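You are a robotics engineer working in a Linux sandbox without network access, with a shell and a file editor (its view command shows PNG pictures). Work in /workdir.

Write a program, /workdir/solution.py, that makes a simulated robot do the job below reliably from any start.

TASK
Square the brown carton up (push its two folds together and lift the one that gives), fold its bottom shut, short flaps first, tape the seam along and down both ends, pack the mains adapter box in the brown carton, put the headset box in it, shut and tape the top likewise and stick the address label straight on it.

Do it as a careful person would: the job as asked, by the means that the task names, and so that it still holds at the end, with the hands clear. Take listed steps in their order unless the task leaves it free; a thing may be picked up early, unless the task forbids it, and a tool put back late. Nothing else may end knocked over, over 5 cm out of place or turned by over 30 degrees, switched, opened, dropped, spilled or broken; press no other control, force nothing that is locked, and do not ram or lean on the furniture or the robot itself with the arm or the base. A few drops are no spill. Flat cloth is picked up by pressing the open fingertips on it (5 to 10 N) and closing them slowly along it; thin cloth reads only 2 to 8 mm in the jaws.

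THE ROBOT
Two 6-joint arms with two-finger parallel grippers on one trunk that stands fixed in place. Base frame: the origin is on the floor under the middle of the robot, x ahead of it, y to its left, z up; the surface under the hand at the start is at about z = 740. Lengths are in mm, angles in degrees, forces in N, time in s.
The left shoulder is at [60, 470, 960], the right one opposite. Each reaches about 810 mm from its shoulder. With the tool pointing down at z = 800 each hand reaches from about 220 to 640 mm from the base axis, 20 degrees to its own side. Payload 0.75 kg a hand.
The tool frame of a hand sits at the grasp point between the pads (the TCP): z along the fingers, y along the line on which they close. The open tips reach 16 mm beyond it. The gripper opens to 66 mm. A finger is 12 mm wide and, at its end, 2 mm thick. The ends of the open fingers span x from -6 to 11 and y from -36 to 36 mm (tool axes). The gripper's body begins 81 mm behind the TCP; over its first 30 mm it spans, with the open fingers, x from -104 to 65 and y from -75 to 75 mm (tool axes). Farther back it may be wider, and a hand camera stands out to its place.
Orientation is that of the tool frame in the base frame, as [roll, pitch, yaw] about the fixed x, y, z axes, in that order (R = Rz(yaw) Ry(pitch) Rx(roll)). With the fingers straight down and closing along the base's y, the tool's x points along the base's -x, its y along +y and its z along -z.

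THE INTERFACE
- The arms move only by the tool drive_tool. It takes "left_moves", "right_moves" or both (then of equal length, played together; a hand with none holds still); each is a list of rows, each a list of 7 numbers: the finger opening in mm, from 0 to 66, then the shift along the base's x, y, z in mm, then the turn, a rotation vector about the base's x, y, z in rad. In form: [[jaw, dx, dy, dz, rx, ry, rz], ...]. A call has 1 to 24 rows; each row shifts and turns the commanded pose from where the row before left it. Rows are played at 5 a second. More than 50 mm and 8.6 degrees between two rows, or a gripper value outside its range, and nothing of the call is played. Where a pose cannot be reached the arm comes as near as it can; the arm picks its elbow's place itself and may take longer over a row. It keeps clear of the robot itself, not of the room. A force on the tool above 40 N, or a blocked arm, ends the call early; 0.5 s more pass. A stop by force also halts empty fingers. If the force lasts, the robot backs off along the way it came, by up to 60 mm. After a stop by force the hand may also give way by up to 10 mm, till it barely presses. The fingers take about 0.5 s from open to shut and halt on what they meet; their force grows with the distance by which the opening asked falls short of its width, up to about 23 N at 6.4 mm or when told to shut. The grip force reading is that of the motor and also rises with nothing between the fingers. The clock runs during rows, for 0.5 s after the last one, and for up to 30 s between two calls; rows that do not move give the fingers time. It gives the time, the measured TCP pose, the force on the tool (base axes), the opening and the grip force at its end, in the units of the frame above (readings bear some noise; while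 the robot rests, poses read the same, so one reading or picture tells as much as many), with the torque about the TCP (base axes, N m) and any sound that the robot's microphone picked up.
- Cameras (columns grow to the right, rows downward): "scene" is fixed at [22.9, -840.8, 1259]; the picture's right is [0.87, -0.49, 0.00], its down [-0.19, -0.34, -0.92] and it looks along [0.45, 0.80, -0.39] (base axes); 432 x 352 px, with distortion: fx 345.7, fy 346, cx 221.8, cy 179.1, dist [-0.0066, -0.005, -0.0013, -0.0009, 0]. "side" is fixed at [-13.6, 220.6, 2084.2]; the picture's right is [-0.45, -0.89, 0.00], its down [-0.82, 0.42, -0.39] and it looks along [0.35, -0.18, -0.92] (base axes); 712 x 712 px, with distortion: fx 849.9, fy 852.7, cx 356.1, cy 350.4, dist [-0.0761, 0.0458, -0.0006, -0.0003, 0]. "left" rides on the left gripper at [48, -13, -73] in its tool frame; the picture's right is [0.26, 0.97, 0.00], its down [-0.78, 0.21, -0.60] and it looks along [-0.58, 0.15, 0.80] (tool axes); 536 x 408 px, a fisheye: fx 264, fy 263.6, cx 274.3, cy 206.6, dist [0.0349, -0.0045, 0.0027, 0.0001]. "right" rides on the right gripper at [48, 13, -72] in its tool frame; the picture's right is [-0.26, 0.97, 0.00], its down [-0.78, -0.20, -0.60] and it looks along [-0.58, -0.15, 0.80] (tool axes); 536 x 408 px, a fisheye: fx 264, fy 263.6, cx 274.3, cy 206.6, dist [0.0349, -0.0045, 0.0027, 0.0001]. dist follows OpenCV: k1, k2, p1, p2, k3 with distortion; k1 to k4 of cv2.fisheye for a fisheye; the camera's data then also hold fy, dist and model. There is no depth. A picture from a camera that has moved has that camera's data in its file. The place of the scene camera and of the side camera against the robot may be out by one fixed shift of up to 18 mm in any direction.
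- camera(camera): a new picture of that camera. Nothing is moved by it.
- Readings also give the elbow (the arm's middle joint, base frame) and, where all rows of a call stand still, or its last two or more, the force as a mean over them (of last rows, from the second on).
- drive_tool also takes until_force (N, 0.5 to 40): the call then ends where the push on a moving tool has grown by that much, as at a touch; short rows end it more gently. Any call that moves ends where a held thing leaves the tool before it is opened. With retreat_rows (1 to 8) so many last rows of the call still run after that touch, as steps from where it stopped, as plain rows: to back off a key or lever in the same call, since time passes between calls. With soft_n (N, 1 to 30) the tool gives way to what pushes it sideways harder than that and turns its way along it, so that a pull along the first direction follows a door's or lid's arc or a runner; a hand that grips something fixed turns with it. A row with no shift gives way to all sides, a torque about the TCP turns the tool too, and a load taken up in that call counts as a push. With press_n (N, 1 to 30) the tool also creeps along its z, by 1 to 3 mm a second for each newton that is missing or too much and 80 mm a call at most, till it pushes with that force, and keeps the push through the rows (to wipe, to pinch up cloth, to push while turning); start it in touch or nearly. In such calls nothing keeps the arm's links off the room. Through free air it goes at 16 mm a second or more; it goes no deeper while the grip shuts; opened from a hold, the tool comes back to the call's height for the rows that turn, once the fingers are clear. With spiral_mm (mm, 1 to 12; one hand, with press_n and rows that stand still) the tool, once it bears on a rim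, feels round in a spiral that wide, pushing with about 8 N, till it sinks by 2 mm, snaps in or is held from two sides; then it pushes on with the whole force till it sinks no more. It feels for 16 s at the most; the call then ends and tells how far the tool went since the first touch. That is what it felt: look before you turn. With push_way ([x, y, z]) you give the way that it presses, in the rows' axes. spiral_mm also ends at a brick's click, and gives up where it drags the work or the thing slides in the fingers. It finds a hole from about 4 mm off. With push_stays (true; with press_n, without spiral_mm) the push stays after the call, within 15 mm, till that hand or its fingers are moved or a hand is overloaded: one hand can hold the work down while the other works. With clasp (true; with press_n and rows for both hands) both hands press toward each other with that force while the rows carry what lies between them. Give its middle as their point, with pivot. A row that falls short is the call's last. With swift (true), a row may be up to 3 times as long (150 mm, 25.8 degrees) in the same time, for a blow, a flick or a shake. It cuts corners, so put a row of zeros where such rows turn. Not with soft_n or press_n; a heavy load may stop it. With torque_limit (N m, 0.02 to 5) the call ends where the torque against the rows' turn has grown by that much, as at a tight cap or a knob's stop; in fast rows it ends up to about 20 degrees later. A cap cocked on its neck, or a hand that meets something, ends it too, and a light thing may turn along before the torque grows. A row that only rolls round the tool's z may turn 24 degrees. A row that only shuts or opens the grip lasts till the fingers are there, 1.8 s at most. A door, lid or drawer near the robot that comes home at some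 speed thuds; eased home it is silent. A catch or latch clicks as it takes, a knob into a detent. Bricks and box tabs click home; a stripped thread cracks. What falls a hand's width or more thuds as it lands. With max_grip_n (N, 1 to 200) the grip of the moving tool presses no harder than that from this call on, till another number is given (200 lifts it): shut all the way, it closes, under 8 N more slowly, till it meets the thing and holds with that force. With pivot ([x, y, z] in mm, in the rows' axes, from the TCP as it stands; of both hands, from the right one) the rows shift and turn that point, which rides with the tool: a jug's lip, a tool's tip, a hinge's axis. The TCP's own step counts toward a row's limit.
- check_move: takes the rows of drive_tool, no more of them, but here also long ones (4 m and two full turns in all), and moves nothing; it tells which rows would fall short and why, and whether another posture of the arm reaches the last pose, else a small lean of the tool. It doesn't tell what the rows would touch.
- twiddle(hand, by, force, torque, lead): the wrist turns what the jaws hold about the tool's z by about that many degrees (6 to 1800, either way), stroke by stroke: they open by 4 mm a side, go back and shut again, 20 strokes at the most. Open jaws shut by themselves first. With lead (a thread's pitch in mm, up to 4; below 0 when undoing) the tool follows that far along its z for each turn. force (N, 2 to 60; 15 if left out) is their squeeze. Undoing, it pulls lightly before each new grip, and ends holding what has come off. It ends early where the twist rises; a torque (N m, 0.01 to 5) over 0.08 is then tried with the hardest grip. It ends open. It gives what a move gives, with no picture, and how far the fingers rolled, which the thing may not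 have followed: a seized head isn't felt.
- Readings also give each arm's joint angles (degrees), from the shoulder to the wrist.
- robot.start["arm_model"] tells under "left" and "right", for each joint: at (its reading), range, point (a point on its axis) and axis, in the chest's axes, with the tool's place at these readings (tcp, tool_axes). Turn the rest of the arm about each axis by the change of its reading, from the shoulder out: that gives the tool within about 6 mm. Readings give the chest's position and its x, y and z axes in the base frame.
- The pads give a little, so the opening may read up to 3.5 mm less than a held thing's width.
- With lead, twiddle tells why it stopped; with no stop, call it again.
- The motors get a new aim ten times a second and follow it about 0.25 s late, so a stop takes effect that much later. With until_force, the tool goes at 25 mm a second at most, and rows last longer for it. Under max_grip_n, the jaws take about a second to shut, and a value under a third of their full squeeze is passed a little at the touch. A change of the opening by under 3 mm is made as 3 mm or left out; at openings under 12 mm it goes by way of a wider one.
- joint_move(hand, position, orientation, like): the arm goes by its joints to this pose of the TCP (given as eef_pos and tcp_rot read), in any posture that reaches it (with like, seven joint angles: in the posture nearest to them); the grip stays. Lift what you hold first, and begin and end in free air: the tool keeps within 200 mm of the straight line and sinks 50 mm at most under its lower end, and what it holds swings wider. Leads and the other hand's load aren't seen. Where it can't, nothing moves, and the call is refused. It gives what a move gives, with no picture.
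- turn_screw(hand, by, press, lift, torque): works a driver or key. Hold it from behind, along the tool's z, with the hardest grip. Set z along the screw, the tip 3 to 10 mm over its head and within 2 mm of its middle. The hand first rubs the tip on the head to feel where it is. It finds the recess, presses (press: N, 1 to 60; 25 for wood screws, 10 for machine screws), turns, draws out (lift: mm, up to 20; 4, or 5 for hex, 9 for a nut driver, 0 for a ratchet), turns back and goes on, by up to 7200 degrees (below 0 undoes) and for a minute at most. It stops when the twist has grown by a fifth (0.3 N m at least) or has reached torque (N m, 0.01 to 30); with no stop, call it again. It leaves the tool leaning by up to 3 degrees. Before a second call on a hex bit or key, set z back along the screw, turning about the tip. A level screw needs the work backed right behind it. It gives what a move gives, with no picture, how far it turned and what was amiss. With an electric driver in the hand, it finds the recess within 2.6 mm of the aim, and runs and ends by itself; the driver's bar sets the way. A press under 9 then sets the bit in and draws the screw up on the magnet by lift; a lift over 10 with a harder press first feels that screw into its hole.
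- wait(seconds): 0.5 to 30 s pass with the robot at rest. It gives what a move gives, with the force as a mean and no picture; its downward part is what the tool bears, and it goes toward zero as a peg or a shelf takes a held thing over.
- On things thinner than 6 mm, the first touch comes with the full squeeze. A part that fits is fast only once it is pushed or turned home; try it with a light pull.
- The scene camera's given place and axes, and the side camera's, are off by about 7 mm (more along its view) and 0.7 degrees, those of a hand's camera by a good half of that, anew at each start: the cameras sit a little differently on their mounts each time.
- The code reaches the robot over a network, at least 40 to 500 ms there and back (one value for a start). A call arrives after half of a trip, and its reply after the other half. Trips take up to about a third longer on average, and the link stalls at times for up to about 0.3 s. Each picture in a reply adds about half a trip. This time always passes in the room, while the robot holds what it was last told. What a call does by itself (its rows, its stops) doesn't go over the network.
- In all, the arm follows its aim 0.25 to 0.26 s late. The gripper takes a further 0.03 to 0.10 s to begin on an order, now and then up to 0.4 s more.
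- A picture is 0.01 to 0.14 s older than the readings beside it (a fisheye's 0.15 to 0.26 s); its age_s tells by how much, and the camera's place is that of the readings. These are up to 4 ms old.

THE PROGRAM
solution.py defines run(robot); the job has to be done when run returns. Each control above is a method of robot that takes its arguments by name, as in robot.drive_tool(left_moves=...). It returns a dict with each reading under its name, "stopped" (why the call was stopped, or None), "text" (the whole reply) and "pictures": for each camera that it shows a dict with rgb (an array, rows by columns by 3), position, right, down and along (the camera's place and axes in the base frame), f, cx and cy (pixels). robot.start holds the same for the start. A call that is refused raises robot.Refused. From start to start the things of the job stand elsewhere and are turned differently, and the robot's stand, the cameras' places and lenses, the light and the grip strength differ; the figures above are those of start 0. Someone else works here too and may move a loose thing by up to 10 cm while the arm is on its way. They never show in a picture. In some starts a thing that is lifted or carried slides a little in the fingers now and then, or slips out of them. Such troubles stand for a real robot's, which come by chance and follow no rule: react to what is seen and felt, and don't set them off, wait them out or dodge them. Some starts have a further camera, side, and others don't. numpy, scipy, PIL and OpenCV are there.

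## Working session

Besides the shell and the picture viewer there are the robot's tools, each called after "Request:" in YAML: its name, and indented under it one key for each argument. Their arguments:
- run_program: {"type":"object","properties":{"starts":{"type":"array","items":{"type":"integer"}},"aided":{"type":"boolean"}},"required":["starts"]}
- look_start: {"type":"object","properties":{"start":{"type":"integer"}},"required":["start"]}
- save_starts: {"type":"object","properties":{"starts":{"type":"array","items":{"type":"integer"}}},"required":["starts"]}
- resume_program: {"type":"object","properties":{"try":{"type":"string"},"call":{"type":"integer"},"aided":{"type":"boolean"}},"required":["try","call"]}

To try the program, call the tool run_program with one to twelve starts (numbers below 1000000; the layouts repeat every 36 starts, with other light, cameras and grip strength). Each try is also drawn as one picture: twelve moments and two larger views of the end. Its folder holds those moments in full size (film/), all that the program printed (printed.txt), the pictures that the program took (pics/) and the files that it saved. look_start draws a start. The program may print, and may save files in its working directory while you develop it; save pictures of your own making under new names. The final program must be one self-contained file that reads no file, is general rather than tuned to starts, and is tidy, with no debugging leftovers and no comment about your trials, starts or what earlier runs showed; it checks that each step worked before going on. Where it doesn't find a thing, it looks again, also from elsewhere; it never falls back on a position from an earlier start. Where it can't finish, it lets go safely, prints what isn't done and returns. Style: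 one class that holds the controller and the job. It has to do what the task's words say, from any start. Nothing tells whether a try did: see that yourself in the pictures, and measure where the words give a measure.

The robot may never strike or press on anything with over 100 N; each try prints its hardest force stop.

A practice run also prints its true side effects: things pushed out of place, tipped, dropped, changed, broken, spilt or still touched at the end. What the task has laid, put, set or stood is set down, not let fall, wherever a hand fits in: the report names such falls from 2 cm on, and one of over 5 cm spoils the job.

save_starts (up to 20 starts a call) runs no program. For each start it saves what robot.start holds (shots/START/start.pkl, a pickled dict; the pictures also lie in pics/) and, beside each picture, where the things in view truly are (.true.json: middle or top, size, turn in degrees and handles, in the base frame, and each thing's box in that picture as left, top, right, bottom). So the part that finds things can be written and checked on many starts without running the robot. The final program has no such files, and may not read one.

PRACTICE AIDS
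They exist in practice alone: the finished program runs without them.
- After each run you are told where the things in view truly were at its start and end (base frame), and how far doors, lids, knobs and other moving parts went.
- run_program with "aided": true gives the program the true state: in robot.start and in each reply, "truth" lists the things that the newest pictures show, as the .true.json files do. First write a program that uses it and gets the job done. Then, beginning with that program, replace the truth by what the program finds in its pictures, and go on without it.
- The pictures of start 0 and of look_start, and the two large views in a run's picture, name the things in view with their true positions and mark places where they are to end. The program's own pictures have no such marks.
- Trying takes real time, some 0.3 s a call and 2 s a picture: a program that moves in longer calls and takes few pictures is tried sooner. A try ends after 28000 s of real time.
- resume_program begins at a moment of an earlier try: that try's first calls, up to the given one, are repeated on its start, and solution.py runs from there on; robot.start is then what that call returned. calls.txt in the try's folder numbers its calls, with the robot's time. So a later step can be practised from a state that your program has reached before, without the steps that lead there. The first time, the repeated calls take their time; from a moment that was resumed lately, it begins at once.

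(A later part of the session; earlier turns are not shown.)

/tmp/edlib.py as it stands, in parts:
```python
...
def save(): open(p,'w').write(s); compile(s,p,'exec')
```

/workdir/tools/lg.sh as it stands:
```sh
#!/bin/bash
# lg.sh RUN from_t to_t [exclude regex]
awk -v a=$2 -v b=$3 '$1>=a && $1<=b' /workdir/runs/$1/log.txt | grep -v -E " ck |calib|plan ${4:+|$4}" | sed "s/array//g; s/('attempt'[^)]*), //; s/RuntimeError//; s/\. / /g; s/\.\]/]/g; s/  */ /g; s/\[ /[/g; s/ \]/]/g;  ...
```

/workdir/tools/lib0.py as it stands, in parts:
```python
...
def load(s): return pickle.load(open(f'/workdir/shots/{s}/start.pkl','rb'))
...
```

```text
truly, at the end (base frame, mm): brown carton middle [451.0, -28.0, 792.0], turned -42.0 degrees; mains adapter box middle [435.0, -114.0, 765.0], turned 134.0 degrees; address label middle [380.0, -109.0, 845.0], turned -132.0 degrees; brown carton back top flap middle [371.0, -110.0, 843.0], turned to 90.2 degrees (shut 90.0, open 0.0); brown carton back wall middle [345.0, -139.0, 792.0], turned to 88.2 degrees (shut 90.0, open 0.0); brown carton right top flap middle [454.0, -131.0, 839.0], turned to 89.9 degrees (shut 90.0, open 0.0); brown carton left top flap middle [342.0, -35.0, 839.0], turned to 89.9 degrees (shut 90.0, open 0.0); brown carton front top flap middle [426.0, -56.0, 843.0], turned to 90.2 degrees (shut 90.0, open 0.0); brown carton right wall middle [481.0, -158.0, 792.0], turned to 91.8 degrees (shut 90.0, open 0.0); brown carton left wall middle [315.0, -9.0, 792.0], turned to 91.8 degrees (shut 90.0, open 0.0)
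truly, parts that move: brown carton back wall turns from 90 (shut) to 0 (open) degrees: 178 at the start, 45 to 178 on the way, 88.2 at the end; brown carton back bottom flap turns from 90 (shut) to 0 (open) degrees: 0 at the start, 0 to 90.3 on the way, 90 at the end; brown carton right wall turns from 90 (shut) to 0 (open) degrees: 2 at the start, 2 to 135 on the way, 91.8 at the end; brown carton right bottom flap turns from 90 (shut) to 0 (open) degrees: -0 at the start, -0 to 105.9 on the way, 89.7 at the end; brown carton back top flap turns from 90 (shut) to 0 (open) degrees: 0 at the start, -20.4 to 90.3 on the way, 90.2 at the end; brown carton front bottom flap turns from 90 (shut) to 0 (open) degrees: 0 at the start, -12.6 to 90.3 on the way, 90 at the end; brown carton left wall turns from 90 (shut) to 0 (open) degrees: 2 at the start, 2 to 135 on the way, 91.8 at the end; brown carton left bottom flap turns from 90 (shut) to 0 (open) degrees: 0 at the start, -0.1 to 103.5 on the way, 89.7 at the end
FAIL pack the headset box RuntimeError('the headset box is not between the fingers')
FAIL shut and tape the top RuntimeError('the right wrist would whirl')
The job is done.

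start 209: the program ran to its end; ended at 1016 s after 501 calls; force stops 0; side effects: none; picture: runs/097_start209/film.png
truly, at the start (base frame, mm): brown carton middle [404.0, -92.0, 742.0], turned -70.0 degrees; mains adapter box middle [327.0, 132.0, 758.0], turned 145.0 degrees; brown carton inside top [362.0, -107.0, 818.0], turned -70.0 degrees; headset box middle [354.0, 252.0, 756.0], turned -149.0 degrees; address label middle [592.0, 122.0, 815.0], turned -85.0 degrees; brown carton left bottom flap middle [312.0, -88.0, 748.0], turned to 0.0 degrees (shut 90.0, open 0.0); brown carton front bottom flap middle [321.0, -123.0, 742.0], turned to 0.0 degrees (shut 90.0, open 0.0); brown carton left wall middle [392.0, -59.0, 748.0], turned to 2.0 degrees (shut 90.0, open 0.0); brown carton back bottom flap middle [372.0, -263.0, 751.0], turned to 0.0 degrees (shut 90.0, open 0.0); brown carton back wall middle [456.0, -233.0, 751.0], turned to 178.0 degrees (shut 90.0, open 0.0); brown carton right bottom flap middle [388.0, -295.0, 744.0], turned to -0.0 degrees (shut 90.0, open 0.0); brown carton left top flap middle [472.0, -30.0, 748.0], turned to 0.0 degrees (shut 90.0, open 0.0); brown carton front top flap middle [488.0, -61.0, 742.0], turned to 0.0 degrees (shut 90.0, open 0.0); brown carton right wall middle [468.0, -266.0, 744.0], turned to 2.0 degrees (shut 90.0, open 0.0); brown carton back top flap middle [539.0, -202.0, 751.0], turned to 0.0 degrees (shut 90.0, open 0.0); label feeder middle [618.0, 124.0, 777.0], turned -85.0 degrees
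truly, at the end (base frame, mm): brown carton middle [426.0, -46.0, 792.0], turned -42.0 degrees; mains adapter box middle [412.0, -136.0, 765.0], turned 137.0 degrees; headset box middle [329.0, -63.0, 763.0], turned 139.0 degrees; address label middle [358.0, -124.0, 845.0], turned -132.0 degrees; brown carton back top flap middle [345.0, -129.0, 843.0], turned to 90.2 degrees (shut 90.0, open 0.0); brown carton right top flap middle [428.0, -150.0, 839.0], turned to 89.9 degrees (shut 90.0, open 0.0); brown carton back wall middle [319.0, -157.0, 792.0], turned to 88.4 degrees (shut 90.0, open 0.0); brown carton front top flap middle [400.0, -74.0, 843.0], turned to 90.2 degrees (shut 90.0, open 0.0); brown carton right wall middle [455.0, -177.0, 792.0], turned to 91.6 degrees (shut 90.0, open 0.0); brown carton left top flap middle [317.0, -53.0, 839.0], turned to 89.9 degrees (shut 90.0, open 0.0); brown carton back bottom flap middle [345.0, -129.0, 742.0], turned to 90.0 degrees (shut 90.0, open 0.0); brown carton right bottom flap middle [428.0, -150.0, 745.0], turned to 89.7 degrees (shut 90.0, open 0.0); brown carton left wall middle [290.0, -26.0, 792.0], turned to 91.6 degrees (shut 90.0, open 0.0); brown carton left bottom flap middle [317.0, -53.0, 745.0], turned to 89.7 degrees (shut 90.0, open 0.0); brown carton front bottom flap middle [400.0, -74.0, 742.0], turned to 90.0 degrees (shut 90.0, open 0.0); blue tape gun middle [480.0, -503.0, 769.0], turned 16.0 degrees
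truly, parts that move: brown carton left bottom flap turns from 90 (shut) to 0 (open) degrees: 0 at the start, 0 to 103.2 on the way, 89.7 at the end; brown carton front bottom flap turns from 90 (shut) to 0 (open) degrees: 0 at the start, -12 to 90.3 on the way, 90 at the end; brown carton left wall turns from 90 (shut) to 0 (open) degrees: 2 at the start, 2 to 134.9 on the way, 91.6 at the end; brown carton back bottom flap turns from 90 (shut) to 0 (open) degrees: 0 at the start, 0 to 90.3 on the way, 90 at the end; brown carton back wall turns from 90 (shut) to 0 (open) degrees: 178 at the start, 45.1 to 178 on the way, 88.4 at the end; brown carton right bottom flap turns from 90 (shut) to 0 (open) degrees: -0 at the start, -0 to 104 on the way, 89.7 at the end; brown carton left top flap turns from 90 (shut) to 0 (open) degrees: 0 at the start, -0.1 to 107.7 on the way, 89.9 at the end; brown carton front top flap turns from 90 (shut) to 0 (open) degrees: 0 at the start, -10.5 to 90.3 on the way, 90.2 at the end
FAIL shut and tape the bottom RuntimeError('the tape does not run along the seam and down both ends')
The job is done.

start 210: the program ran to its end; ended at 850 s after 428 calls; force stops 0; side effects: none; picture: runs/097_start210/film.png
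truly, at the start (base frame, mm): brown carton middle [366.0, -50.0, 742.0], turned -90.0 degrees; mains adapter box middle [263.0, 121.0, 758.0], turned -93.0 degrees; brown carton inside top [321.0, -50.0, 818.0], turned -90.0 degrees; headset box middle [363.0, 271.0, 756.0], turned 125.0 degrees; address label middle [481.0, 205.0, 815.0], turned -90.0 degrees; label feeder middle [507.0, 205.0, 777.0], turned -90.0 degrees; brown carton left bottom flap middle [281.0, -15.0, 748.0], turned to 0.0 degrees (shut 90.0, open 0.0); brown carton front bottom flap middle [277.0, -50.0, 742.0], turned to 0.0 degrees (shut 90.0, open 0.0); brown carton left wall middle [366.0, -15.0, 748.0], turned to 2.0 degrees (shut 90.0, open 0.0); brown carton back bottom flap middle [277.0, -200.0, 751.0], turned to 0.0 degrees (shut 90.0, open 0.0); brown carton back wall middle [366.0, -200.0, 751.0], turned to 178.0 degrees (shut 90.0, open 0.0); brown carton left top flap middle [451.0, -15.0, 748.0], turned to 0.0 degrees (shut 90.0, open 0.0); brown carton front top flap middle [455.0, -50.0, 742.0], turned to 0.0 degrees (shut 90.0, open 0.0); brown carton back top flap middle [455.0, -200.0, 751.0], turned to 0.0 degrees (shut 90.0, open 0.0)
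truly, at the end (base frame, mm): brown carton middle [429.0, -36.0, 792.0], turned -43.0 degrees; mains adapter box middle [411.0, -120.0, 765.0], turned -46.0 degrees; brown carton inside top [377.0, -93.0, 748.0], turned -43.0 degrees; headset box middle [326.0, -48.0, 763.0], turned -41.0 degrees; address label middle [361.0, -114.0, 845.0], turned -133.0 degrees; brown carton back top flap middle [348.0, -118.0, 843.0], turned to 90.2 degrees (shut 90.0, open 0.0); brown carton right top flap middle [431.0, -140.0, 839.0], turned to 89.9 degrees (shut 90.0, open 0.0); brown carton back wall middle [322.0, -146.0, 792.0], turned to 88.4 degrees (shut 90.0, open 0.0); brown carton front top flap middle [403.0, -64.0, 843.0], turned to 90.2 degrees (shut 90.0, open 0.0); brown carton right wall middle [458.0, -167.0, 792.0], turned to 91.6 degrees (shut 90.0, open 0.0); brown carton left top flap middle [321.0, -42.0, 839.0], turned to 89.9 degrees (shut 90.0, open 0.0); blue tape gun middle [404.0, -463.0, 769.0], turned 9.0 degrees; label feeder middle [507.0, 205.0, 777.0], turned -90.0 degrees; brown carton back bottom flap middle [348.0, -118.0, 742.0], turned to 90.0 degrees (shut 90.0, open 0.0); brown carton right bottom flap middle [431.0, -140.0, 745.0], turned to 89.7 degrees (shut 90.0, open 0.0); brown carton left wall middle [293.0, -16.0, 792.0], turned to 91.6 degrees (shut 90.0, open 0.0)
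truly, parts that move: brown carton left bottom flap turns from 90 (shut) to 0 (open) degrees: 0 at the start, 0 to 105.4 on the way, 89.7 at the end; brown carton front bottom flap turns from 90 (shut) to 0 (open) degrees: 0 at the start, -14.8 to 90.3 on the way, 90 at the end; brown carton left wall turns from 90 (shut) to 0 (open) degrees: 2 at the start, 2 to 135 on the way, 91.6 at the end; brown carton back bottom flap turns from 90 (shut) to 0 (open) degrees: 0 at the start, 0 to 90.3 on the way, 90 at the end; brown carton back wall turns from 90 (shut) to 0 (open) degrees: 178 at the start, 45 to 178 on the way, 88.4 at the end; brown carton left top flap turns from 90 (shut) to 0 (open) degrees: 0 at the start, 0 to 103.3 on the way, 89.9 at the end; brown carton front top flap turns from 90 (shut) to 0 (open) degrees: 0 at the start, -11 to 90.3 on the way, 90.2 at the end; brown carton back top flap turns from 90 (shut) to 0 (open) degrees: 0 at the start, -21.8 to 90.3 on the way, 90.2 at the end
FAIL pack the mains adapter box RuntimeError('a move was cut short (stopped in row 6 (left hand): the held thing left the tool; the commanded pose is no
The job is done.

start 199: the program ran to its end; ended at 837 s after 400 calls; force stops 0; side effects: none; picture: runs/097_start199/film.png
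truly, at the start (base frame, mm): brown carton middle [366.0, -126.0, 742.0], turned -68.0 degrees; mains adapter box middle [405.0, 94.0, 758.0], turned -174.0 degrees; brown carton inside top [325.0, -143.0, 818.0], turned -68.0 degrees; headset box middle [366.0, 239.0, 756.0], turned 146.0 degrees; address label middle [599.0, 155.0, 815.0], turned -129.0 degrees; brown carton left wall middle [353.0, -94.0, 748.0], turned to 2.0 degrees (shut 90.0, open 0.0); brown carton left bottom flap middle [274.0, -125.0, 748.0], turned to 0.0 degrees (shut 90.0, open 0.0); brown carton front bottom flap middle [284.0, -159.0, 742.0], turned to 0.0 degrees (shut 90.0, open 0.0); brown carton left top flap middle [432.0, -62.0, 748.0], turned to 0.0 degrees (shut 90.0, open 0.0); brown carton front top flap middle [449.0, -93.0, 742.0], turned to 0.0 degrees (shut 90.0, open 0.0); brown carton back wall middle [422.0, -266.0, 751.0], turned to 178.0 degrees (shut 90.0, open 0.0); brown carton back bottom flap middle [339.0, -298.0, 751.0], turned to 0.0 degrees (shut 90.0, open 0.0); brown carton back top flap middle [504.0, -233.0, 751.0], turned to 0.0 degrees (shut 90.0, open 0.0); brown carton right wall middle [435.0, -298.0, 744.0], turned to 2.0 degrees (shut 90.0, open 0.0); brown carton right bottom flap middle [356.0, -330.0, 744.0], turned to -0.0 degrees (shut 90.0, open 0.0); label feeder middle [620.0, 139.0, 777.0], turned -129.0 degrees
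truly, at the end (base frame, mm): brown carton middle [435.0, -43.0, 792.0], turned -43.0 degrees; mains adapter box middle [414.0, -127.0, 765.0], turned 136.0 degrees; brown carton inside top [382.0, -98.0, 748.0], turned -43.0 degrees; headset box middle [333.0, -56.0, 763.0], turned 140.0 degrees; address label middle [360.0, -121.0, 845.0], turned -134.0 degrees; brown carton back top flap middle [352.0, -124.0, 843.0], turned to 90.2 degrees (shut 90.0, open 0.0); brown carton right top flap middle [435.0, -147.0, 839.0], turned to 89.9 degrees (shut 90.0, open 0.0); brown carton back wall middle [326.0, -151.0, 792.0], turned to 88.3 degrees (shut 90.0, open 0.0); brown carton front top flap middle [408.0, -70.0, 843.0], turned to 90.2 degrees (shut 90.0, open 0.0); brown carton right wall middle [462.0, -174.0, 792.0], turned to 91.7 degrees (shut 90.0, open 0.0); brown carton left top flap middle [326.0, -47.0, 839.0], turned to 89.9 degrees (shut 90.0, open 0.0); brown carton back bottom flap middle [352.0, -124.0, 742.0], turned to 90.0 degrees (shut 90.0, open 0.0); brown carton left wall middle [299.0, -20.0, 792.0], turned to 91.7 degrees (shut 90.0, open 0.0); blue tape gun middle [489.0, -454.0, 769.0], turned -8.0 degrees; brown carton left bottom flap middle [326.0, -47.0, 745.0], turned to 89.7 degrees (shut 90.0, open 0.0); brown carton front bottom flap middle [408.0, -70.0, 742.0], turned to 90.0 degrees (shut 90.0, open 0.0)
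truly, parts that move: brown carton left wall turns from 90 (shut) to 0 (open) degrees: 2 at the start, 2 to 135 on the way, 91.7 at the end; brown carton left bottom flap turns from 90 (shut) to 0 (open) degrees: 0 at the start, 0 to 104.8 on the way, 89.7 at the end; brown carton front bottom flap turns from 90 (shut) to 0 (open) degrees: 0 at the start, -13.4 to 90.3 on the way, 90 at the end; brown carton left top flap turns from 90 (shut) to 0 (open) degrees: 0 at the start, 0 to 106.7 on the way, 89.9 at the end; brown carton front top flap turns from 90 (shut) to 0 (open) degrees: 0 at the start, -10.5 to 90.3 on the way, 90.2 at the end; brown carton back wall turns from 90 (shut) to 0 (open) degrees: 178 at the start, 45 to 178 on the way, 88.3 at the end; brown carton back bottom flap turns from 90 (shut) to 0 (open) degrees: 0 at the start, 0 to 90.3 on the way, 90 at the end; brown carton back top flap turns from 90 (shut) to 0 (open) degrees: 0 at the start, -24.7 to 90.3 on the way, 90.2 at the end
The job is done.

start 205: the program ran to its end; ended at 969 s after 454 calls; force stops 0; side effects: none; picture: runs/097_start205/film.png
truly, at the start (base frame, mm): brown carton middle [374.0, -126.0, 742.0], turned -56.0 degrees; mains adapter box middle [226.0, 116.0, 758.0], turned -83.0 degrees; brown carton inside top [337.0, -151.0, 818.0], turned -56.0 degrees; headset box middle [355.0, 128.0, 756.0], turned 9.0 degrees; address label middle [544.0, 63.0, 815.0], turned -80.0 degrees; brown carton back bottom flap middle [385.0, -299.0, 751.0], turned to 0.0 degrees (shut 90.0, open 0.0); brown carton front bottom flap middle [301.0, -176.0, 742.0], turned to 0.0 degrees (shut 90.0, open 0.0); brown carton back wall middle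 [459.0, -249.0, 751.0], turned to 178.0 degrees (shut 90.0, open 0.0); brown carton left bottom flap middle [284.0, -145.0, 748.0], turned to 0.0 degrees (shut 90.0, open 0.0); brown carton left wall middle [354.0, -97.0, 748.0], turned to 2.0 degrees (shut 90.0, open 0.0); brown carton right bottom flap middle [408.0, -326.0, 744.0], turned to -0.0 degrees (shut 90.0, open 0.0); brown carton back top flap middle [532.0, -199.0, 751.0], turned to 0.0 degrees (shut 90.0, open 0.0); brown carton front top flap middle [447.0, -75.0, 742.0], turned to 0.0 degrees (shut 90.0, open 0.0); brown carton left top flap middle [424.0, -49.0, 748.0], turned to 0.0 degrees (shut 90.0, open 0.0); label feeder middle [570.0, 67.0, 777.0], turned -80.0 degrees; blue tape gun middle [463.0, -541.0, 769.0], turned 20.0 degrees
truly, at the end (base frame, mm): brown carton middle [411.0, -145.0, 792.0], turned -43.0 degrees; mains adapter box middle [390.0, -228.0, 765.0], turned 134.0 degrees; brown carton inside top [359.0, -201.0, 748.0], turned -43.0 degrees; headset box middle [317.0, -153.0, 763.0], turned -44.0 degrees; address label middle [345.0, -226.0, 845.0], turned -134.0 degrees; brown carton back top flap middle [329.0, -226.0, 843.0], turned to 90.2 degrees (shut 90.0, open 0.0); brown carton right top flap middle [412.0, -249.0, 839.0], turned to 89.9 degrees (shut 90.0, open 0.0); brown carton front top flap middle [385.0, -173.0, 843.0], turned to 90.2 degrees (shut 90.0, open 0.0); brown carton left top flap middle [302.0, -150.0, 839.0], turned to 89.9 degrees (shut 90.0, open 0.0); brown carton back wall middle [303.0, -254.0, 792.0], turned to 88.0 degrees (shut 90.0, open 0.0); brown carton right wall middle [439.0, -276.0, 792.0], turned to 92.0 degrees (shut 90.0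, open 0.0); brown carton left wall middle [275.0, -123.0, 792.0], turned to 92.0 degrees (shut 90.0, open 0.0); brown carton back bottom flap middle [329.0, -226.0, 742.0], turned to 90.0 degrees (shut 90.0, open 0.0); brown carton right bottom flap middle [412.0, -249.0, 745.0], turned to 89.7 degrees (shut 90.0, open 0.0); brown carton front bottom flap middle [385.0, -173.0, 742.0], turned to 90.0 degrees (shut 90.0, open 0.0); blue tape gun middle [463.0, -543.0, 769.0], turned 18.0 degrees
truly, parts that move: brown carton back bottom flap turns from 90 (shut) to 0 (open) degrees: 0 at the start, 0 to 90.3 on the way, 90 at the end; brown carton front bottom flap turns from 90 (shut) to 0 (open) degrees: 0 at the start, -8.1 to 90.3 on the way, 90 at the end; brown carton back wall turns from 90 (shut) to 0 (open) degrees: 178 at the start, 45 to 178 on the way, 88 at the end; brown carton left bottom flap turns from 90 (shut) to 0 (open) degrees: 0 at the start, 0 to 102 on the way, 89.7 at the end; brown carton left wall turns from 90 (shut) to 0 (open) degrees: 2 at the start, 2 to 135 on the way, 92 at the end; brown carton right bottom flap turns from 90 (shut) to 0 (open) degrees: -0 at the start, -0 to 106 on the way, 89.7 at the end; brown carton back top flap turns from 90 (shut) to 0 (open) degrees: 0 at the start, -24.1 to 90.3 on the way, 90.2 at the end; brown carton front top flap turns from 90 (shut) to 0 (open) degrees: 0 at the start, -10.6 to 90.3 on the way, 90.2 at the end
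FAIL shut and tape the top RuntimeError('a long flap is jammed')
The job is done.

start 215: the program ran to its end; ended at 1008 s after 456 calls; force stops 2, the hardest at 64 N; side effects: none; picture: runs/097_start215/film.png
truly, at the start (base frame, mm): brown carton middle [280.0, -78.0, 742.0], turned -63.0 degrees; mains adapter box middle [240.0, 166.0, 758.0], turned 102.0 degrees; brown carton inside top [240.0, -98.0, 818.0], turned -63.0 degrees; headset box middle [332.0, 241.0, 756.0], turned -96.0 degrees; address label middle [426.0, 221.0, 815.0], turned -81.0 degrees; brown carton back wall middle [349.0, -211.0, 751.0], turned to 178.0 degrees (shut 90.0, open 0.0); brown carton back top flap middle [428.0, -170.0, 751.0], turned to 0.0 degrees (shut 90.0, open 0.0); brown carton left wall middle [264.0, -47.0, 748.0], turned to 2.0 degrees (shut 90.0, open 0.0); brown carton front top flap middle [359.0, -37.0, 742.0], turned to 0.0 degrees (shut 90.0, open 0.0); brown carton left top flap middle [339.0, -8.0, 748.0], turned to 0.0 degrees (shut 90.0, open 0.0); brown carton right top flap middle [440.0, -203.0, 744.0], turned to -0.0 degrees (shut 90.0, open 0.0); brown carton back bottom flap middle [270.0, -252.0, 751.0], turned to 0.0 degrees (shut 90.0, open 0.0); brown carton front bottom flap middle [201.0, -119.0, 742.0], turned to 0.0 degrees (shut 90.0, open 0.0); brown carton left bottom flap middle [188.0, -86.0, 748.0], turned to 0.0 degrees (shut 90.0, open 0.0); label feeder middle [452.0, 226.0, 777.0], turned -81.0 degrees; blue tape gun middle [361.0, -417.0, 769.0], turned 9.0 degrees
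truly, at the end (base frame, mm): brown carton middle [417.0, -31.0, 792.0], turned -43.0 degrees; mains adapter box middle [397.0, -117.0, 765.0], turned -43.0 degrees; brown carton inside top [364.0, -87.0, 748.0], turned -43.0 degrees; headset box middle [317.0, -37.0, 763.0], turned 135.0 degrees; address label middle [344.0, -109.0, 845.0], turned -133.0 degrees; brown carton back top flap middle [334.0, -112.0, 843.0], turned to 90.2 degrees (shut 90.0, open 0.0); brown carton right top flap middle [417.0, -135.0, 839.0], turned to 89.9 degrees (shut 90.0, open 0.0); brown carton back wall middle [308.0, -140.0, 792.0], turned to 88.3 degrees (shut 90.0, open 0.0); blue tape gun middle [359.0, -406.0, 769.0], turned 24.0 degrees; brown carton right wall middle [444.0, -162.0, 792.0], turned to 91.7 degrees (shut 90.0, open 0.0); label feeder middle [452.0, 226.0, 777.0], turned -80.0 degrees; brown carton front top flap middle [391.0, -59.0, 843.0], turned to 90.2 degrees (shut 90.0, open 0.0); brown carton left top flap middle [308.0, -36.0, 839.0], turned to 89.9 degrees (shut 90.0, open 0.0); brown carton back bottom flap middle [334.0, -112.0, 742.0], turned to 90.0 degrees (shut 90.0, open 0.0); brown carton left wall middle [281.0, -9.0, 792.0], turned to 91.7 degrees (shut 90.0, open 0.0); brown carton front bottom flap middle [391.0, -59.0, 742.0], turned to 90.0 degrees (shut 90.0, open 0.0)
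truly, parts that move: brown carton back wall turns from 90 (shut) to 0 (open) degrees: 178 at the start, 54 to 178 on the way, 88.3 at the end; brown carton back top flap turns from 90 (shut) to 0 (open) degrees: 0 at the start, -24.3 to 90.3 on the way, 90.2 at the end; brown carton left wall turns from 90 (shut) to 0 (open) degrees: 2 at the start, 2 to 126 on the way, 91.7 at the end; brown carton front top flap turns from 90 (shut) to 0 (open) degrees: 0 at the start, -10.7 to 90.3 on the way, 90.2 at the end; brown carton left top flap turns from 90 (shut) to 0 (open) degrees: 0 at the start, -1.5 to 101.4 on the way, 89.9 at the end; brown carton right top flap turns from 90 (shut) to 0 (open) degrees: -0 at the start, -0.5 to 105.3 on the way, 89.9 at the end; brown carton back bottom flap turns from 90 (shut) to 0 (open) degrees: 0 at the start, -0.7 to 90.3 on the way, 90 at the end; brown carton front bottom flap turns from 90 (shut) to 0 (open) degrees: 0 at the start, -14.6 to 90.3 on the way, 90 at the end
FAIL make room RuntimeError('a move was cut short (stopped in row 3 (left hand): the force on the tool passed its limit at 40 N (the re
FAIL make room RuntimeError('a move was cut short (stopped in row 3 (left hand): the force on the tool passed its limit at 64 N (the re
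The job is done.

start 186: the program ran to its end; ended at 1068 s after 446 calls; force stops 0; side effects: none; picture: runs/097_start186/film.png
truly, at the start (base frame, mm): brown carton middle [446.0, -60.0, 742.0], turned -84.0 degrees; mains adapter box middle [310.0, 222.0, 758.0], turned -129.0 degrees; brown carton inside top [401.0, -65.0, 818.0], turned -84.0 degrees; headset box middle [339.0, 109.0, 756.0], turned 15.0 degrees; address label middle [471.0, 153.0, 815.0], turned -108.0 degrees; label feeder middle [495.0, 145.0, 777.0], turned -108.0 degrees; brown carton front bottom flap middle [357.0, -69.0, 742.0], turned to 0.0 degrees (shut 90.0, open 0.0); brown carton back bottom flap middle [372.0, -218.0, 751.0], turned to 0.0 degrees (shut 90.0, open 0.0); brown carton left bottom flap middle [358.0, -34.0, 748.0], turned to 0.0 degrees (shut 90.0, open 0.0); brown carton right bottom flap middle [379.0, -253.0, 744.0], turned to -0.0 degrees (shut 90.0, open 0.0); brown carton back wall middle [460.0, -210.0, 751.0], turned to 178.0 degrees (shut 90.0, open 0.0); brown carton left wall middle [442.0, -26.0, 748.0], turned to 2.0 degrees (shut 90.0, open 0.0); brown carton left top flap middle [527.0, -17.0, 748.0], turned to 0.0 degrees (shut 90.0, open 0.0); brown carton front top flap middle [534.0, -52.0, 742.0], turned to 0.0 degrees (shut 90.0, open 0.0); brown carton back top flap middle [549.0, -201.0, 751.0], turned to 0.0 degrees (shut 90.0, open 0.0); brown carton right top flap middle [548.0, -236.0, 744.0], turned to -0.0 degrees (shut 90.0, open 0.0)
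truly, at the end (base frame, mm): brown carton middle [430.0, -41.0, 792.0], turned -45.0 degrees; mains adapter box middle [408.0, -126.0, 765.0], turned -48.0 degrees; brown carton inside top [376.0, -95.0, 748.0], turned -45.0 degrees; headset box middle [332.0, -49.0, 763.0], turned -43.0 degrees; address label middle [354.0, -114.0, 845.0], turned -136.0 degrees; brown carton back top flap middle [344.0, -118.0, 843.0], turned to 90.2 degrees (shut 90.0, open 0.0); brown carton right top flap middle [426.0, -144.0, 839.0], turned to 89.9 degrees (shut 90.0, open 0.0); brown carton back wall middle [317.0, -145.0, 792.0], turned to 87.9 degrees (shut 90.0, open 0.0); blue tape gun middle [369.0, -423.0, 769.0], turned 13.0 degrees; brown carton right wall middle [452.0, -173.0, 792.0], turned to 92.1 degrees (shut 90.0, open 0.0); brown carton front top flap middle [403.0, -68.0, 843.0], turned to 90.2 degrees (shut 90.0, open 0.0); brown carton left top flap middle [321.0, -41.0, 839.0], turned to 89.9 degrees (shut 90.0, open 0.0); brown carton back bottom flap middle [344.0, -118.0, 742.0], turned to 90.0 degrees (shut 90.0, open 0.0); label feeder middle [495.0, 145.0, 777.0], turned -108.0 degrees; brown carton left wall middle [295.0, -13.0, 792.0], turned to 92.1 degrees (shut 90.0, open 0.0); brown carton front bottom flap middle [403.0, -68.0, 742.0], turned to 90.0 degrees (shut 90.0, open 0.0)
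truly, parts that move: brown carton front bottom flap turns from 90 (shut) to 0 (open) degrees: 0 at the start, -12.3 to 90.3 on the way, 90 at the end; brown carton back bottom flap turns from 90 (shut) to 0 (open) degrees: 0 at the start, -0.4 to 90.3 on the way, 90 at the end; brown carton left bottom flap turns from 90 (shut) to 0 (open) degrees: 0 at the start, -1.1 to 102.9 on the way, 89.7 at the end; brown carton right bottom flap turns from 90 (shut) to 0 (open) degrees: -0 at the start, -0.3 to 103.8 on the way, 89.7 at the end; brown carton back wall turns from 90 (shut) to 0 (open) degrees: 178 at the start, 45 to 178 on the way, 87.9 at the end; brown carton left wall turns from 90 (shut) to 0 (open) degrees: 2 at the start, 2 to 135 on the way, 92.1 at the end; brown carton left top flap turns from 90 (shut) to 0 (open) degrees: 0 at the start, -1.3 to 102.7 on the way, 89.9 at the end; brown carton front top flap turns from 90 (shut) to 0 (open) degrees: 0 at the start, -10.5 to 90.3 on the way, 90.2 at the end
The job is done.
```

```bash
cd /workdir; cp src/main.py src/main_097.py; t=$(grep -m1 FAIL runs/097_start192/log.txt | awk '{print $1}'); W=200 tools/lg.sh 097_start192 $((t-22)) $((t+75)) "  \. fail" | head -24; ls runs/097_start192/*fail* | head -4; echo; W=170 tools/lg.sh 097_start197 25 125 "L12(88|90)" | head -30; ls runs/097_start197/*fail* | head -4
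python3 - <<'E'
from PIL import Image
import glob
f=sorted(glob.glob('runs/097_start192/*fail*')); print(f[:4])
ims=[Image.open(x) for x in f[:4]]
ims=[i.resize((int(i.width*440/i.height),440)) for i in ims]
W=Image.new('RGB',(1100,880))
for k,i in enumerate(ims): W.paste(i,(550*(k%2),440*(k//2)))
W.save('/tmp/x.png')
E
```

```text
 660 L1116 r tip[378 -422 43] lag[-2 -1 1] F[2 0 4] g65.9 
 662 find tape gun [439.9 -651.9 -7.4] err [-1.9 -1.8 -0.5] (84, 0.93)
 663 L1120 r tip[380 -422 44] lag[-3 -1 0] F[-7 -2 -1] g49.7 
 664 L1121 r tip[379 -422 -48] lag[-1 -1 3] F[1 1 2] g49.7 
 666 L1122 r tip[378 -421 -87] lag[-1 -1 2] F[1 0 2] g49.7 
 669 L1123 r tip[379 -421 -89] lag[-1 -1 4] F[1 1 3] g22.0 
 674 L1125 r tip[430 -386 20] lag[3 -2 10] F[1 0 -10] g22.0 
 675 L1126 r tip[432 -385 22] lag[1 -2 8] F[-1 -1 -9] g21.6 
 677 L1128 r tip[439 -382 69] lag[0 0 0] F[0 0 0] g0.0 
 677 FAIL shut and tape the top ('a move was cut short (stopped in row 4 (right hand): the held thing left the tool; the commanded pose is now the measured one)') [('shut_and_tape', 1561), ('take_gun'
 697 look [388 -102 -40 88 51 90 55 90] err [4.6 -0.8 0.3] z792 B bt53 ft53 lt88 rt88 lw92 fit (256, 0.94)
 702 L1064 r tip[50 35 113] lag[0 0 1] F[-3 -15 -3] g0.0 
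 703 L1065 r tip[52 36 59] lag[-2 -1 -1] F[0 2 2] g0.0 
 704 L1066 r tip[52 33 25] lag[-2 2 11] F[-1 -1 4] g0.0 
 706 L1069 r tip[52 26 3] lag[-2 -1 2] F[3 5 19] g0.0 
 708 L1077 l tip[-53 -8 109] lag[3 2 0] F[-9 6 -1] g56.2 
 709 glance fold_long_flaps [383 -103 -40 88 52 90 91 90] err [1.5 -0.9 -0.1] was [6.1 0.2 0.3] (139, 0.97) B bt53 ft90 lt90 rt90 lw92
 711 L1080 l tip[-51 -5 59] lag[1 0 -2] F[2 1 4] g56.2 
 714 L1081 l tip[-56 -3 6] lag[6 3 1] F[-16 5 30] g54.7 
 714 L1084 l tip[-56 -2 6] lag[1 -1 0] F[10 -4 14] g55.4 
 716 L1086 r tip[57 31 35] lag[-4 -2 0] F[0 -1 -4] g0.0 
 717 L1087 r tip[114 -31 56] lag[-1 0 -1] F[4 11 -1] g0.0 
 725 look [384 -100 -40 88 90 90 87 90] err [2.3 2 -0.2] z792 B bt90 ft90 lt90 rt90 lw92 fit (237, 0.96)
 735 L1116 r tip[381 -416 43] lag[0 -1 2] F[1 0 3] g65.9 
runs/097_start192/s337_fail_scene.jpg
runs/097_start192/s338_fail_side.jpg
runs/097_start192/s389_fail_scene.jpg
runs/097_start192/s390_fail_side.jpg

 26 find ADP [370.8 203.6 1.4] err [0 1.1 0.3] (210, 0.99)
 26 find HDS [373.6 324.4 -67.1] err [0.9 2.9 -2.2] (90, 0.83)
 26 find address label [482.2 247.4 -1] err [-0.3 -0.3 -0] (41, 0.14)
 26 find tape gun [391.7 -418 9.4] err [0.8 -1.1 0.3] (274, 0.94)
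 26 opening [-80 0 0 0] {'mains': 15, 'tape ': 22, 'stand': 8}
 49 L1301 l tip[-284 -1 116] lag[0 0 0] F[0 2 2] g65.9 
 50 find ADP [371.1 203.3 1.4] err [0.3 0.8 0.3] (67, 1.0)
 51 L1303 l tip[-285 -2 115] lag[2 2 2] F[-5 -4 0] g65.9 
 52 L1305 l tip[-283 -2 48] lag[-1 1 -1] F[0 1 3] g65.9 
 55 L1306 l tip[-283 -1 17] lag[0 1 0] F[-2 0 4] g52.1 
 58 L1309 l tip[-281 -2 185] lag[-2 2 2] F[1 0 -6] g52.1 
 58 take_box [362.3 -80.4 -90.9] z746  
 58 park ADP [280 340 -69]
 75 L1301 l tip[-400 8 114] lag[0 -1 0] F[-3 -5 0] g65.9 
 76 find HDS [373.3 320.2 -65] err [0.6 -1.3 -0.1] (61, 0.98)
 77 L1303 l tip[-395 8 115] lag[-1 -1 -1] F[-3 -6 0] g65.9 
 78 L1305 l tip[-395 8 45] lag[-1 -1 -1] F[-1 2 2] g65.9 
 81 L1306 l tip[-392 6 15] lag[-4 1 -1] F[1 1 1] g0.0 
 81 FAIL make room ('the HDS is not between the fingers') [('clear_the_way', 1490), ('park', 1475), ('take_box', 1307), ('expect', 364)] call 46
 81 fail [362.3 -80.4 -90.9] z746  
 98 look [362 -80 -91 2 3 4 -0 1] err [-0.6 0.7 -0.1] z746 fit (278, 0.99)
 98 opening [-40 0 0 0] {'tape ': 17, 'stand': 11}
 103 look [361 -80 -91 2 3 4 -0 1] err [-1.1 0.8 -0] z746 fit (273, 0.99)
 103 opening [-40 0 0 0] {'tape ': 17, 'stand': 11}
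 106 L865 l tip[-378 -68 298] lag[0 1 2] F[4 5 3] g65.9 | r tip[0 -2 106] lag[0 2 0] F[7 -4 1] g65.9 
 108 L866 r tip[3 -4 12] lag[-3 4 4] F[2 -1 17] g65.9 
 111 L868 r tip[0 -40 27] lag[1 0 -1] F[-2 -1 -4] g65.9 
 112 L869 r tip[1 -40 116] lag[0 0 1] F[0 -1 -4] g65.9 
 116 look [327 -78 -91 2 0 0 -0 0] err [-1.2 1 -0.2] z746 fit (271, 0.98)
 116 opening [0 0 0 0] {'addre': 22, 'tape ': 16, 'stand': 5}
runs/097_start197/s046_fail_scene.jpg
runs/097_start197/s047_fail_side.jpg
runs/097_start197/s297_fail_scene.jpg
runs/097_start197/s298_fail_side.jpg
['runs/097_start192/s337_fail_scene.jpg', 'runs/097_start192/s338_fail_side.jpg', 'runs/097_start192/s389_fail_scene.jpg', 'runs/097_start192/s390_fail_side.jpg']
```

View /tmp/x.png

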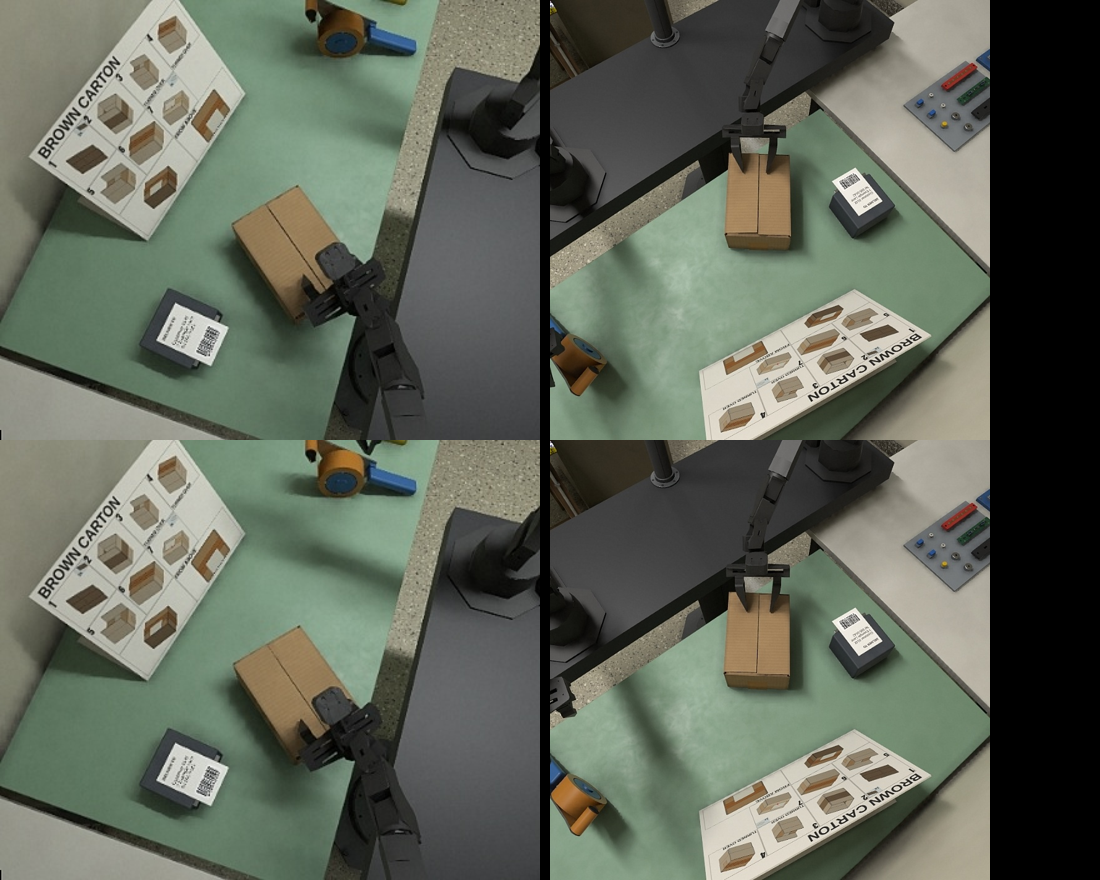

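```bash
cd /workdir; python3 - <<'E'
from PIL import Image
import glob,pickle,cv2,numpy as np
print([(f[-8:],pickle.load(open(f,'rb'))['t'],pickle.load(open(f,'rb'))['hand']) for f in sorted(glob.glob('runs/097_start197/v0*.pkl'))[11:18]])
def V(run,n):
    d=pickle.load(open('runs/%s/v%03d.pkl'%(run,n),'rb')); return Image.fromarray(cv2.imdecode(d['rgb'],1)),d
a,d=V('097_start197',14)
ims=[a,Image.open('runs/097_start197/s046_fail_scene.jpg'),Image.open('runs/097_start197/s047_fail_side.jpg')]
for n in range(14,18):
    d=V('097_start197',n)[1]; t=d['T'].get('headset box'); print(d['t'],{k:t[k] for k in t if k in('centre','yaw','tilt','t')})
fs=sorted(glob.glob('runs/097_start192/v*.pkl'))
for f in fs:
    d=pickle.load(open(f,'rb'))
    if 730<d['t']<745: print(f,d['t'],d['T']['blue tape gun']); g=Image.fromarray(cv2.imdecode(d['rgb'],1)); ims.append(g); break
ims=[i.resize((int(i.width*420/i.height),420)) for i in ims]
W=Image.new('RGB',(1110,840))
for k,i in enumerate(ims): W.paste(i,(555*(k%2),420*(k//2)))
W.save('/tmp/x.png')
E
```

```text
[('v012.pkl', 26.3, 'right'), ('v013.pkl', 50.1, 'left'), ('v014.pkl', 76.3, 'left'), ('v015.pkl', 98.5, 'left'), ('v016.pkl', 98.5, 'right'), ('v017.pkl', 102.9, 'left'), ('v018.pkl', 102.9, 'right')]
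76.3 {'centre': [370.0, 327.0, 756.0], 'yaw': 116.0, 'tilt': 0, 't': 76.3}
98.5 {'centre': [374.0, 366.0, 766.0], 'yaw': 129.0, 'tilt': 90, 't': 98.5}
98.5 {'centre': [374.0, 366.0, 766.0], 'yaw': 129.0, 'tilt': 90, 't': 98.5}
102.9 {'centre': [374.0, 366.0, 766.0], 'yaw': 129.0, 'tilt': 90, 't': 102.9}
runs/097_start192/v077.pkl 736.1 {'name': 'blue tape gun', 'centre': [410.0, -657.0, 789.0], 'size': [307.0, 125.0, 58.0], 'yaw': 16.0, 'tilt': 90, 'foot_top_z': [676.0, 903.0], 'handles': [[320.0, -683.0, 772.0]], 't': 736.1}
```

View /tmp/x.png

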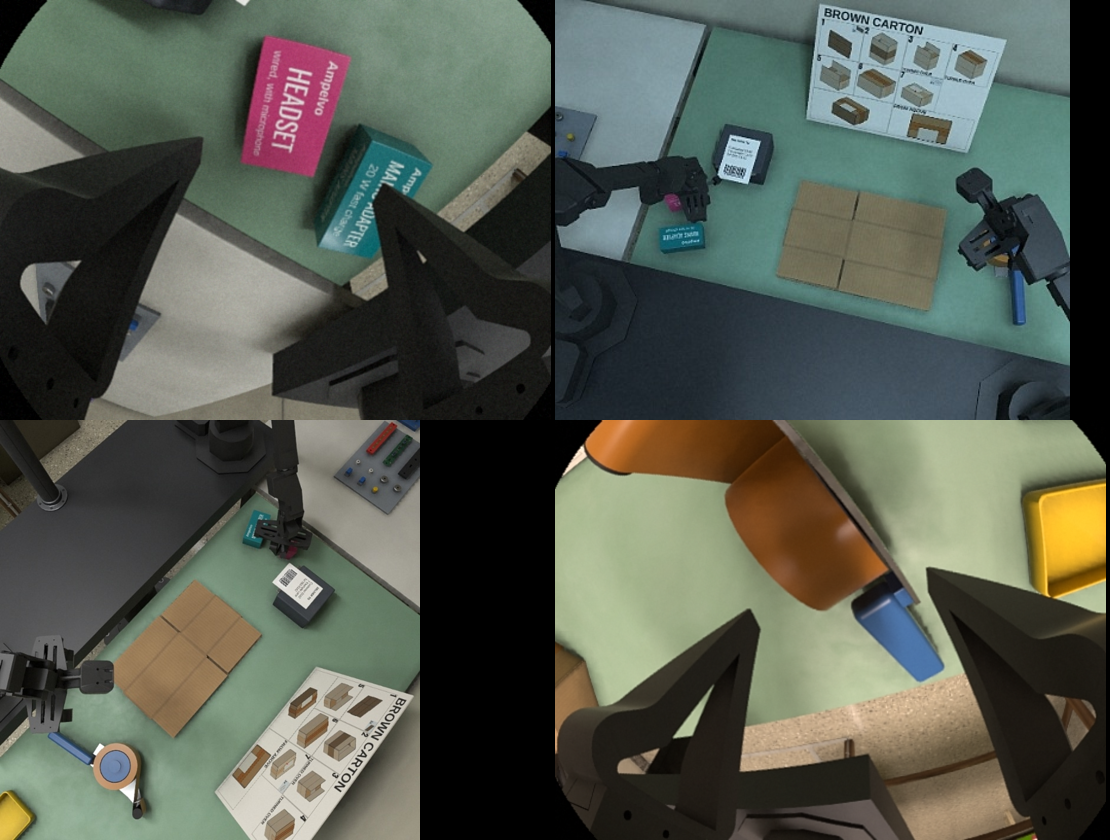

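```bash
cd /workdir; python3 - <<'E'
import glob,pickle,re,os
runs=sorted(r for r in glob.glob('runs/09[0-7]_*')+glob.glob('runs/08[5-9]_*') if os.path.exists(r+'/log.txt'))
print(len(runs))
for r in runs:
    L=open(r+'/log.txt').read().split('\n')
    for l in L:
        if 'FAIL' in l and ('left the tool' in l or 'not to be seen' in l and 0):
            t=float(l.split()[0]); fn=re.findall(r"\('(\w+)', (\d+)\)",l); fn=[f for f in fn if f[0] not in('move','play','attempt','swing','<lambda>','both')]
            hand='right' if 'right hand' in l else 'left'
            out=''
            for f in sorted(glob.glob(r+'/v*.pkl')):
                d=pickle.load(open(f,'rb'))
                if d['t']>t+1:
                    names=['blue tape gun'] if any('gun' in x[0] or 'tape' in x[0] for x in fn) else ['mains adapter box','headset box']
                    ts=[d['T'].get(n) for n in names]
                    if any(x and x['t']>t for x in ts): out=' '.join('%s %s y%s t%s'%(x['name'][:4],x['centre'],x['yaw'],x['tilt']) for x in ts if x and x['t']>t); break
            print(r[5:],int(t),hand,'/'.join(f[0][:10]+f[1] for f in fn[-2:]),out)
E
```

```text
95
085_start0 48 left park1337/take_box1196 main [308.0, 127.0, 758.0] y88.0 t0 head [404.0, 240.0, 756.0] y153.0 t0
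088_start42 782 right shut_and_t1446/take_gun1057 
088_start57 668 left pack1476/take_box1220 main [306.0, 326.0, 758.0] y180.0 t0 head [563.0, 325.0, 756.0] y177.0 t0
088_start57 697 left pack1476/take_box1220 
089_start103 644 left pack1513/take_box1253 main [453.0, -91.0, 765.0] y-106.0 t0 head [471.0, 332.0, 756.0] y134.0 t0
089_start130 932 left stick_labe1531/lay_label1311 main [376.0, -137.0, 765.0] y137.0 t0 head [291.0, -61.0, 763.0] y-41.0 t0
089_start74 458 right shut_and_t1483/take_gun1088 blue [387.0, -719.0, 769.0] y-3.0 t0
089_start78 900 right shut_and_t1487/put_gun_ba1111 blue [308.0, -358.0, 768.0] y46.0 t178
090_start130 58 left park1432/take_box1274 main [170.0, 117.0, 64.0] y-1.0 t180 head [454.0, -26.0, 756.0] y-113.0 t0
090_start74 1100 right shut_and_t1516/take_gun1104 blue [432.0, -657.0, 769.0] y-4.0 t0
091_start103 507 left pack1563/take_box1285 main [411.0, 254.0, 758.0] y122.0 t0 head [462.0, 338.0, 756.0] y134.0 t0
091_start130 650 right shut_and_t1531/take_gun1113 blue [539.0, -603.0, 769.0] y31.0 t0
094_start78 69 left park1452/take_box1292 main [319.0, 221.0, 758.0] y-140.0 t0 head [339.0, 109.0, 756.0] y15.0 t0
094_start78 858 left pack1570/take_box1292 main [351.0, -117.0, 765.0] y96.0 t0 head [265.0, 340.0, 756.0] y-25.0 t0
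096_start152 717 right shut_and_t1547/put_gun_ba1141 blue [549.0, -520.0, 769.0] y45.0 t0
096_start155 454 left pack1575/take_box1296 main [353.0, 212.0, 758.0] y-91.0 t0 head [575.0, 243.0, 756.0] y86.0 t0
096_start169 471 right shut_and_t1542/take_gun1116 
097_start192 677 right shut_and_t1561/take_gun1128 blue [410.0, -657.0, 789.0] y16.0 t90
097_start210 470 left pack1595/take_box1309 main [428.0, 346.0, 758.0] y-47.0 t0 head [363.0, 271.0, 756.0] y125.0 t0
```

```bash
cd /workdir; for s in 208 209 205; do echo == $s; grep -B6 "FAIL shut" runs/097_start$s/log.txt | grep -v -E " ck |calib|plan |  \. " | sed "s/array//g; s/('attempt'[^)]*), //; s/RuntimeError//; s/\. / /g; s/\.\]/]/g; s/  */ /g; s/\[ /[/g; s/bb90 fb90 lb90 rb90/B/" | cut -c1-190 | tail -6; done; grep -h " tape " runs/097_*/log.txt | grep -v -E "FAIL|find|opening" | awk '{print $3,$4,$5}' | paste - - | head -14
```

```text
== 208
 759 L1196 l tip[-57 -4 5] lag[1 0 0] F[2 -1 18] g56.5 | r tip[133 19 190] lag[3 -3 -1] F[-4 -4 8] g21.7 
 762 L1197 l tip[-57 -4 5] lag[1 0 0] F[1 1 18] g56.5 | r tip[73 14 193] lag[-3 2 -3] F[3 4 7] g21.7 rip, rip
 764 L1198 l tip[-69 30 60] lag[-1 0 0] F[7 -3 -3] g56.4 
 767 L1199 l tip[-28 56 51] lag[-2 -3 -1] F[-9 0 1] g0.0 
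 769 L1200 l tip[-30 57 4] lag[0 -4 2] F[-1 2 19] g0.0 
 769 FAIL shut and tape the top ('the right wrist would whirl') [('shut_and_tape', 1564), ('tape_motion', 1202), ('feel', 1180), ('roll', 1176), ('move', 301), ('expect', 364)] call 395
== 209
 397 L1151 r tip[377 -276 -152] lag[-7 -2 -8] F[1 1 2] g21.8 
 399 L1153 r tip[372 -279 -158] lag[-2 1 -1] F[0 1 3] g49.7 
 401 L1154 r tip[374 -279 -28] lag[-4 1 -1] F[-1 -1 -4] g65.7 
 402 find tape gun [486.9 -501.9 17.8] err [2.2 0.7 0.1] (82, 0.93)
 413 tape 400199999999999999999 99999999999800000 99999999999620000 B lw92 (201, 0.87)
 413 FAIL shut and tape the bottom ('the tape does not run along the seam and down both ends') [('shut_and_tape', 1567), ('expect', 364)] call 205
== 205
 637 L1055 r tip[-43 13 -27] lag[23 -4 -12] F[-7 3 13] g64.4 
 639 L1057 l tip[-79 41 44] lag[-5 -1 -2] F[3 2 4] g2.5 
 642 L1058 r tip[54 -14 53] lag[1 -1 1] F[-1 -1 -4] g50.1 
 643 L1059 r tip[145 -24 110] lag[2 -2 2] F[-4 -7 0] g50.1 
 645 L1062 l tip[-83 24 39] lag[-1 4 -14] F[-11 7 19] g2.5 
 645 FAIL shut and tape the top ('a long flap is jammed') [('shut_and_tape', 1558), ('fold_long_flaps', 1062), ('bend', 1046), ('expect', 364)] call 313
999999999999999999999 99999999999200000 99999999996200000	999999999999999999999 99999999999988888 99999999999999999
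999999999999999999999 99999999999400000 99999999999410000	999999999999999999999 99999999999999998 99999999999999998
999999999999999999999 99999999999200001 99999999997300000	999999999999999999999 99999999999910100 99999999998610111
999999999999999999999 99999999999700000 99999999999410000	999999999999999999999 99999999999999998 99999999999999999
999999999999999999999 99999999999300000 99999999998300000	999999999999999999999 99999999999888887 99999999999999999
999999999999999999999 99999999999610000 99999999999410000	999999999999999999999 99999999888788666 99999888999999988
999999999999999999999 99999999999100000 99999999999400000	999999999999999999999 99999999999999897 99999999999999999
999999999999999999999 99999999999711000 99999999997200000	999999999999999999999 99999999999999999 99999999999999888
400199999999999999999 99999999999800000 99999999999620000	500199999999999999999 99999999999500000 99999999997300000
999999999999999999999 99999999999610000 99999999999400000	999999999999999999999 99999998877777766 99999999999999988
999999999999999999999 99999999999400000 99999999997300000	999999999999999999999 99999999999988887 99999999999999999
999999999999999999999 99999999999700000 99999999997200000	999999999999999999999 99999999999887876 99999999999999999
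```

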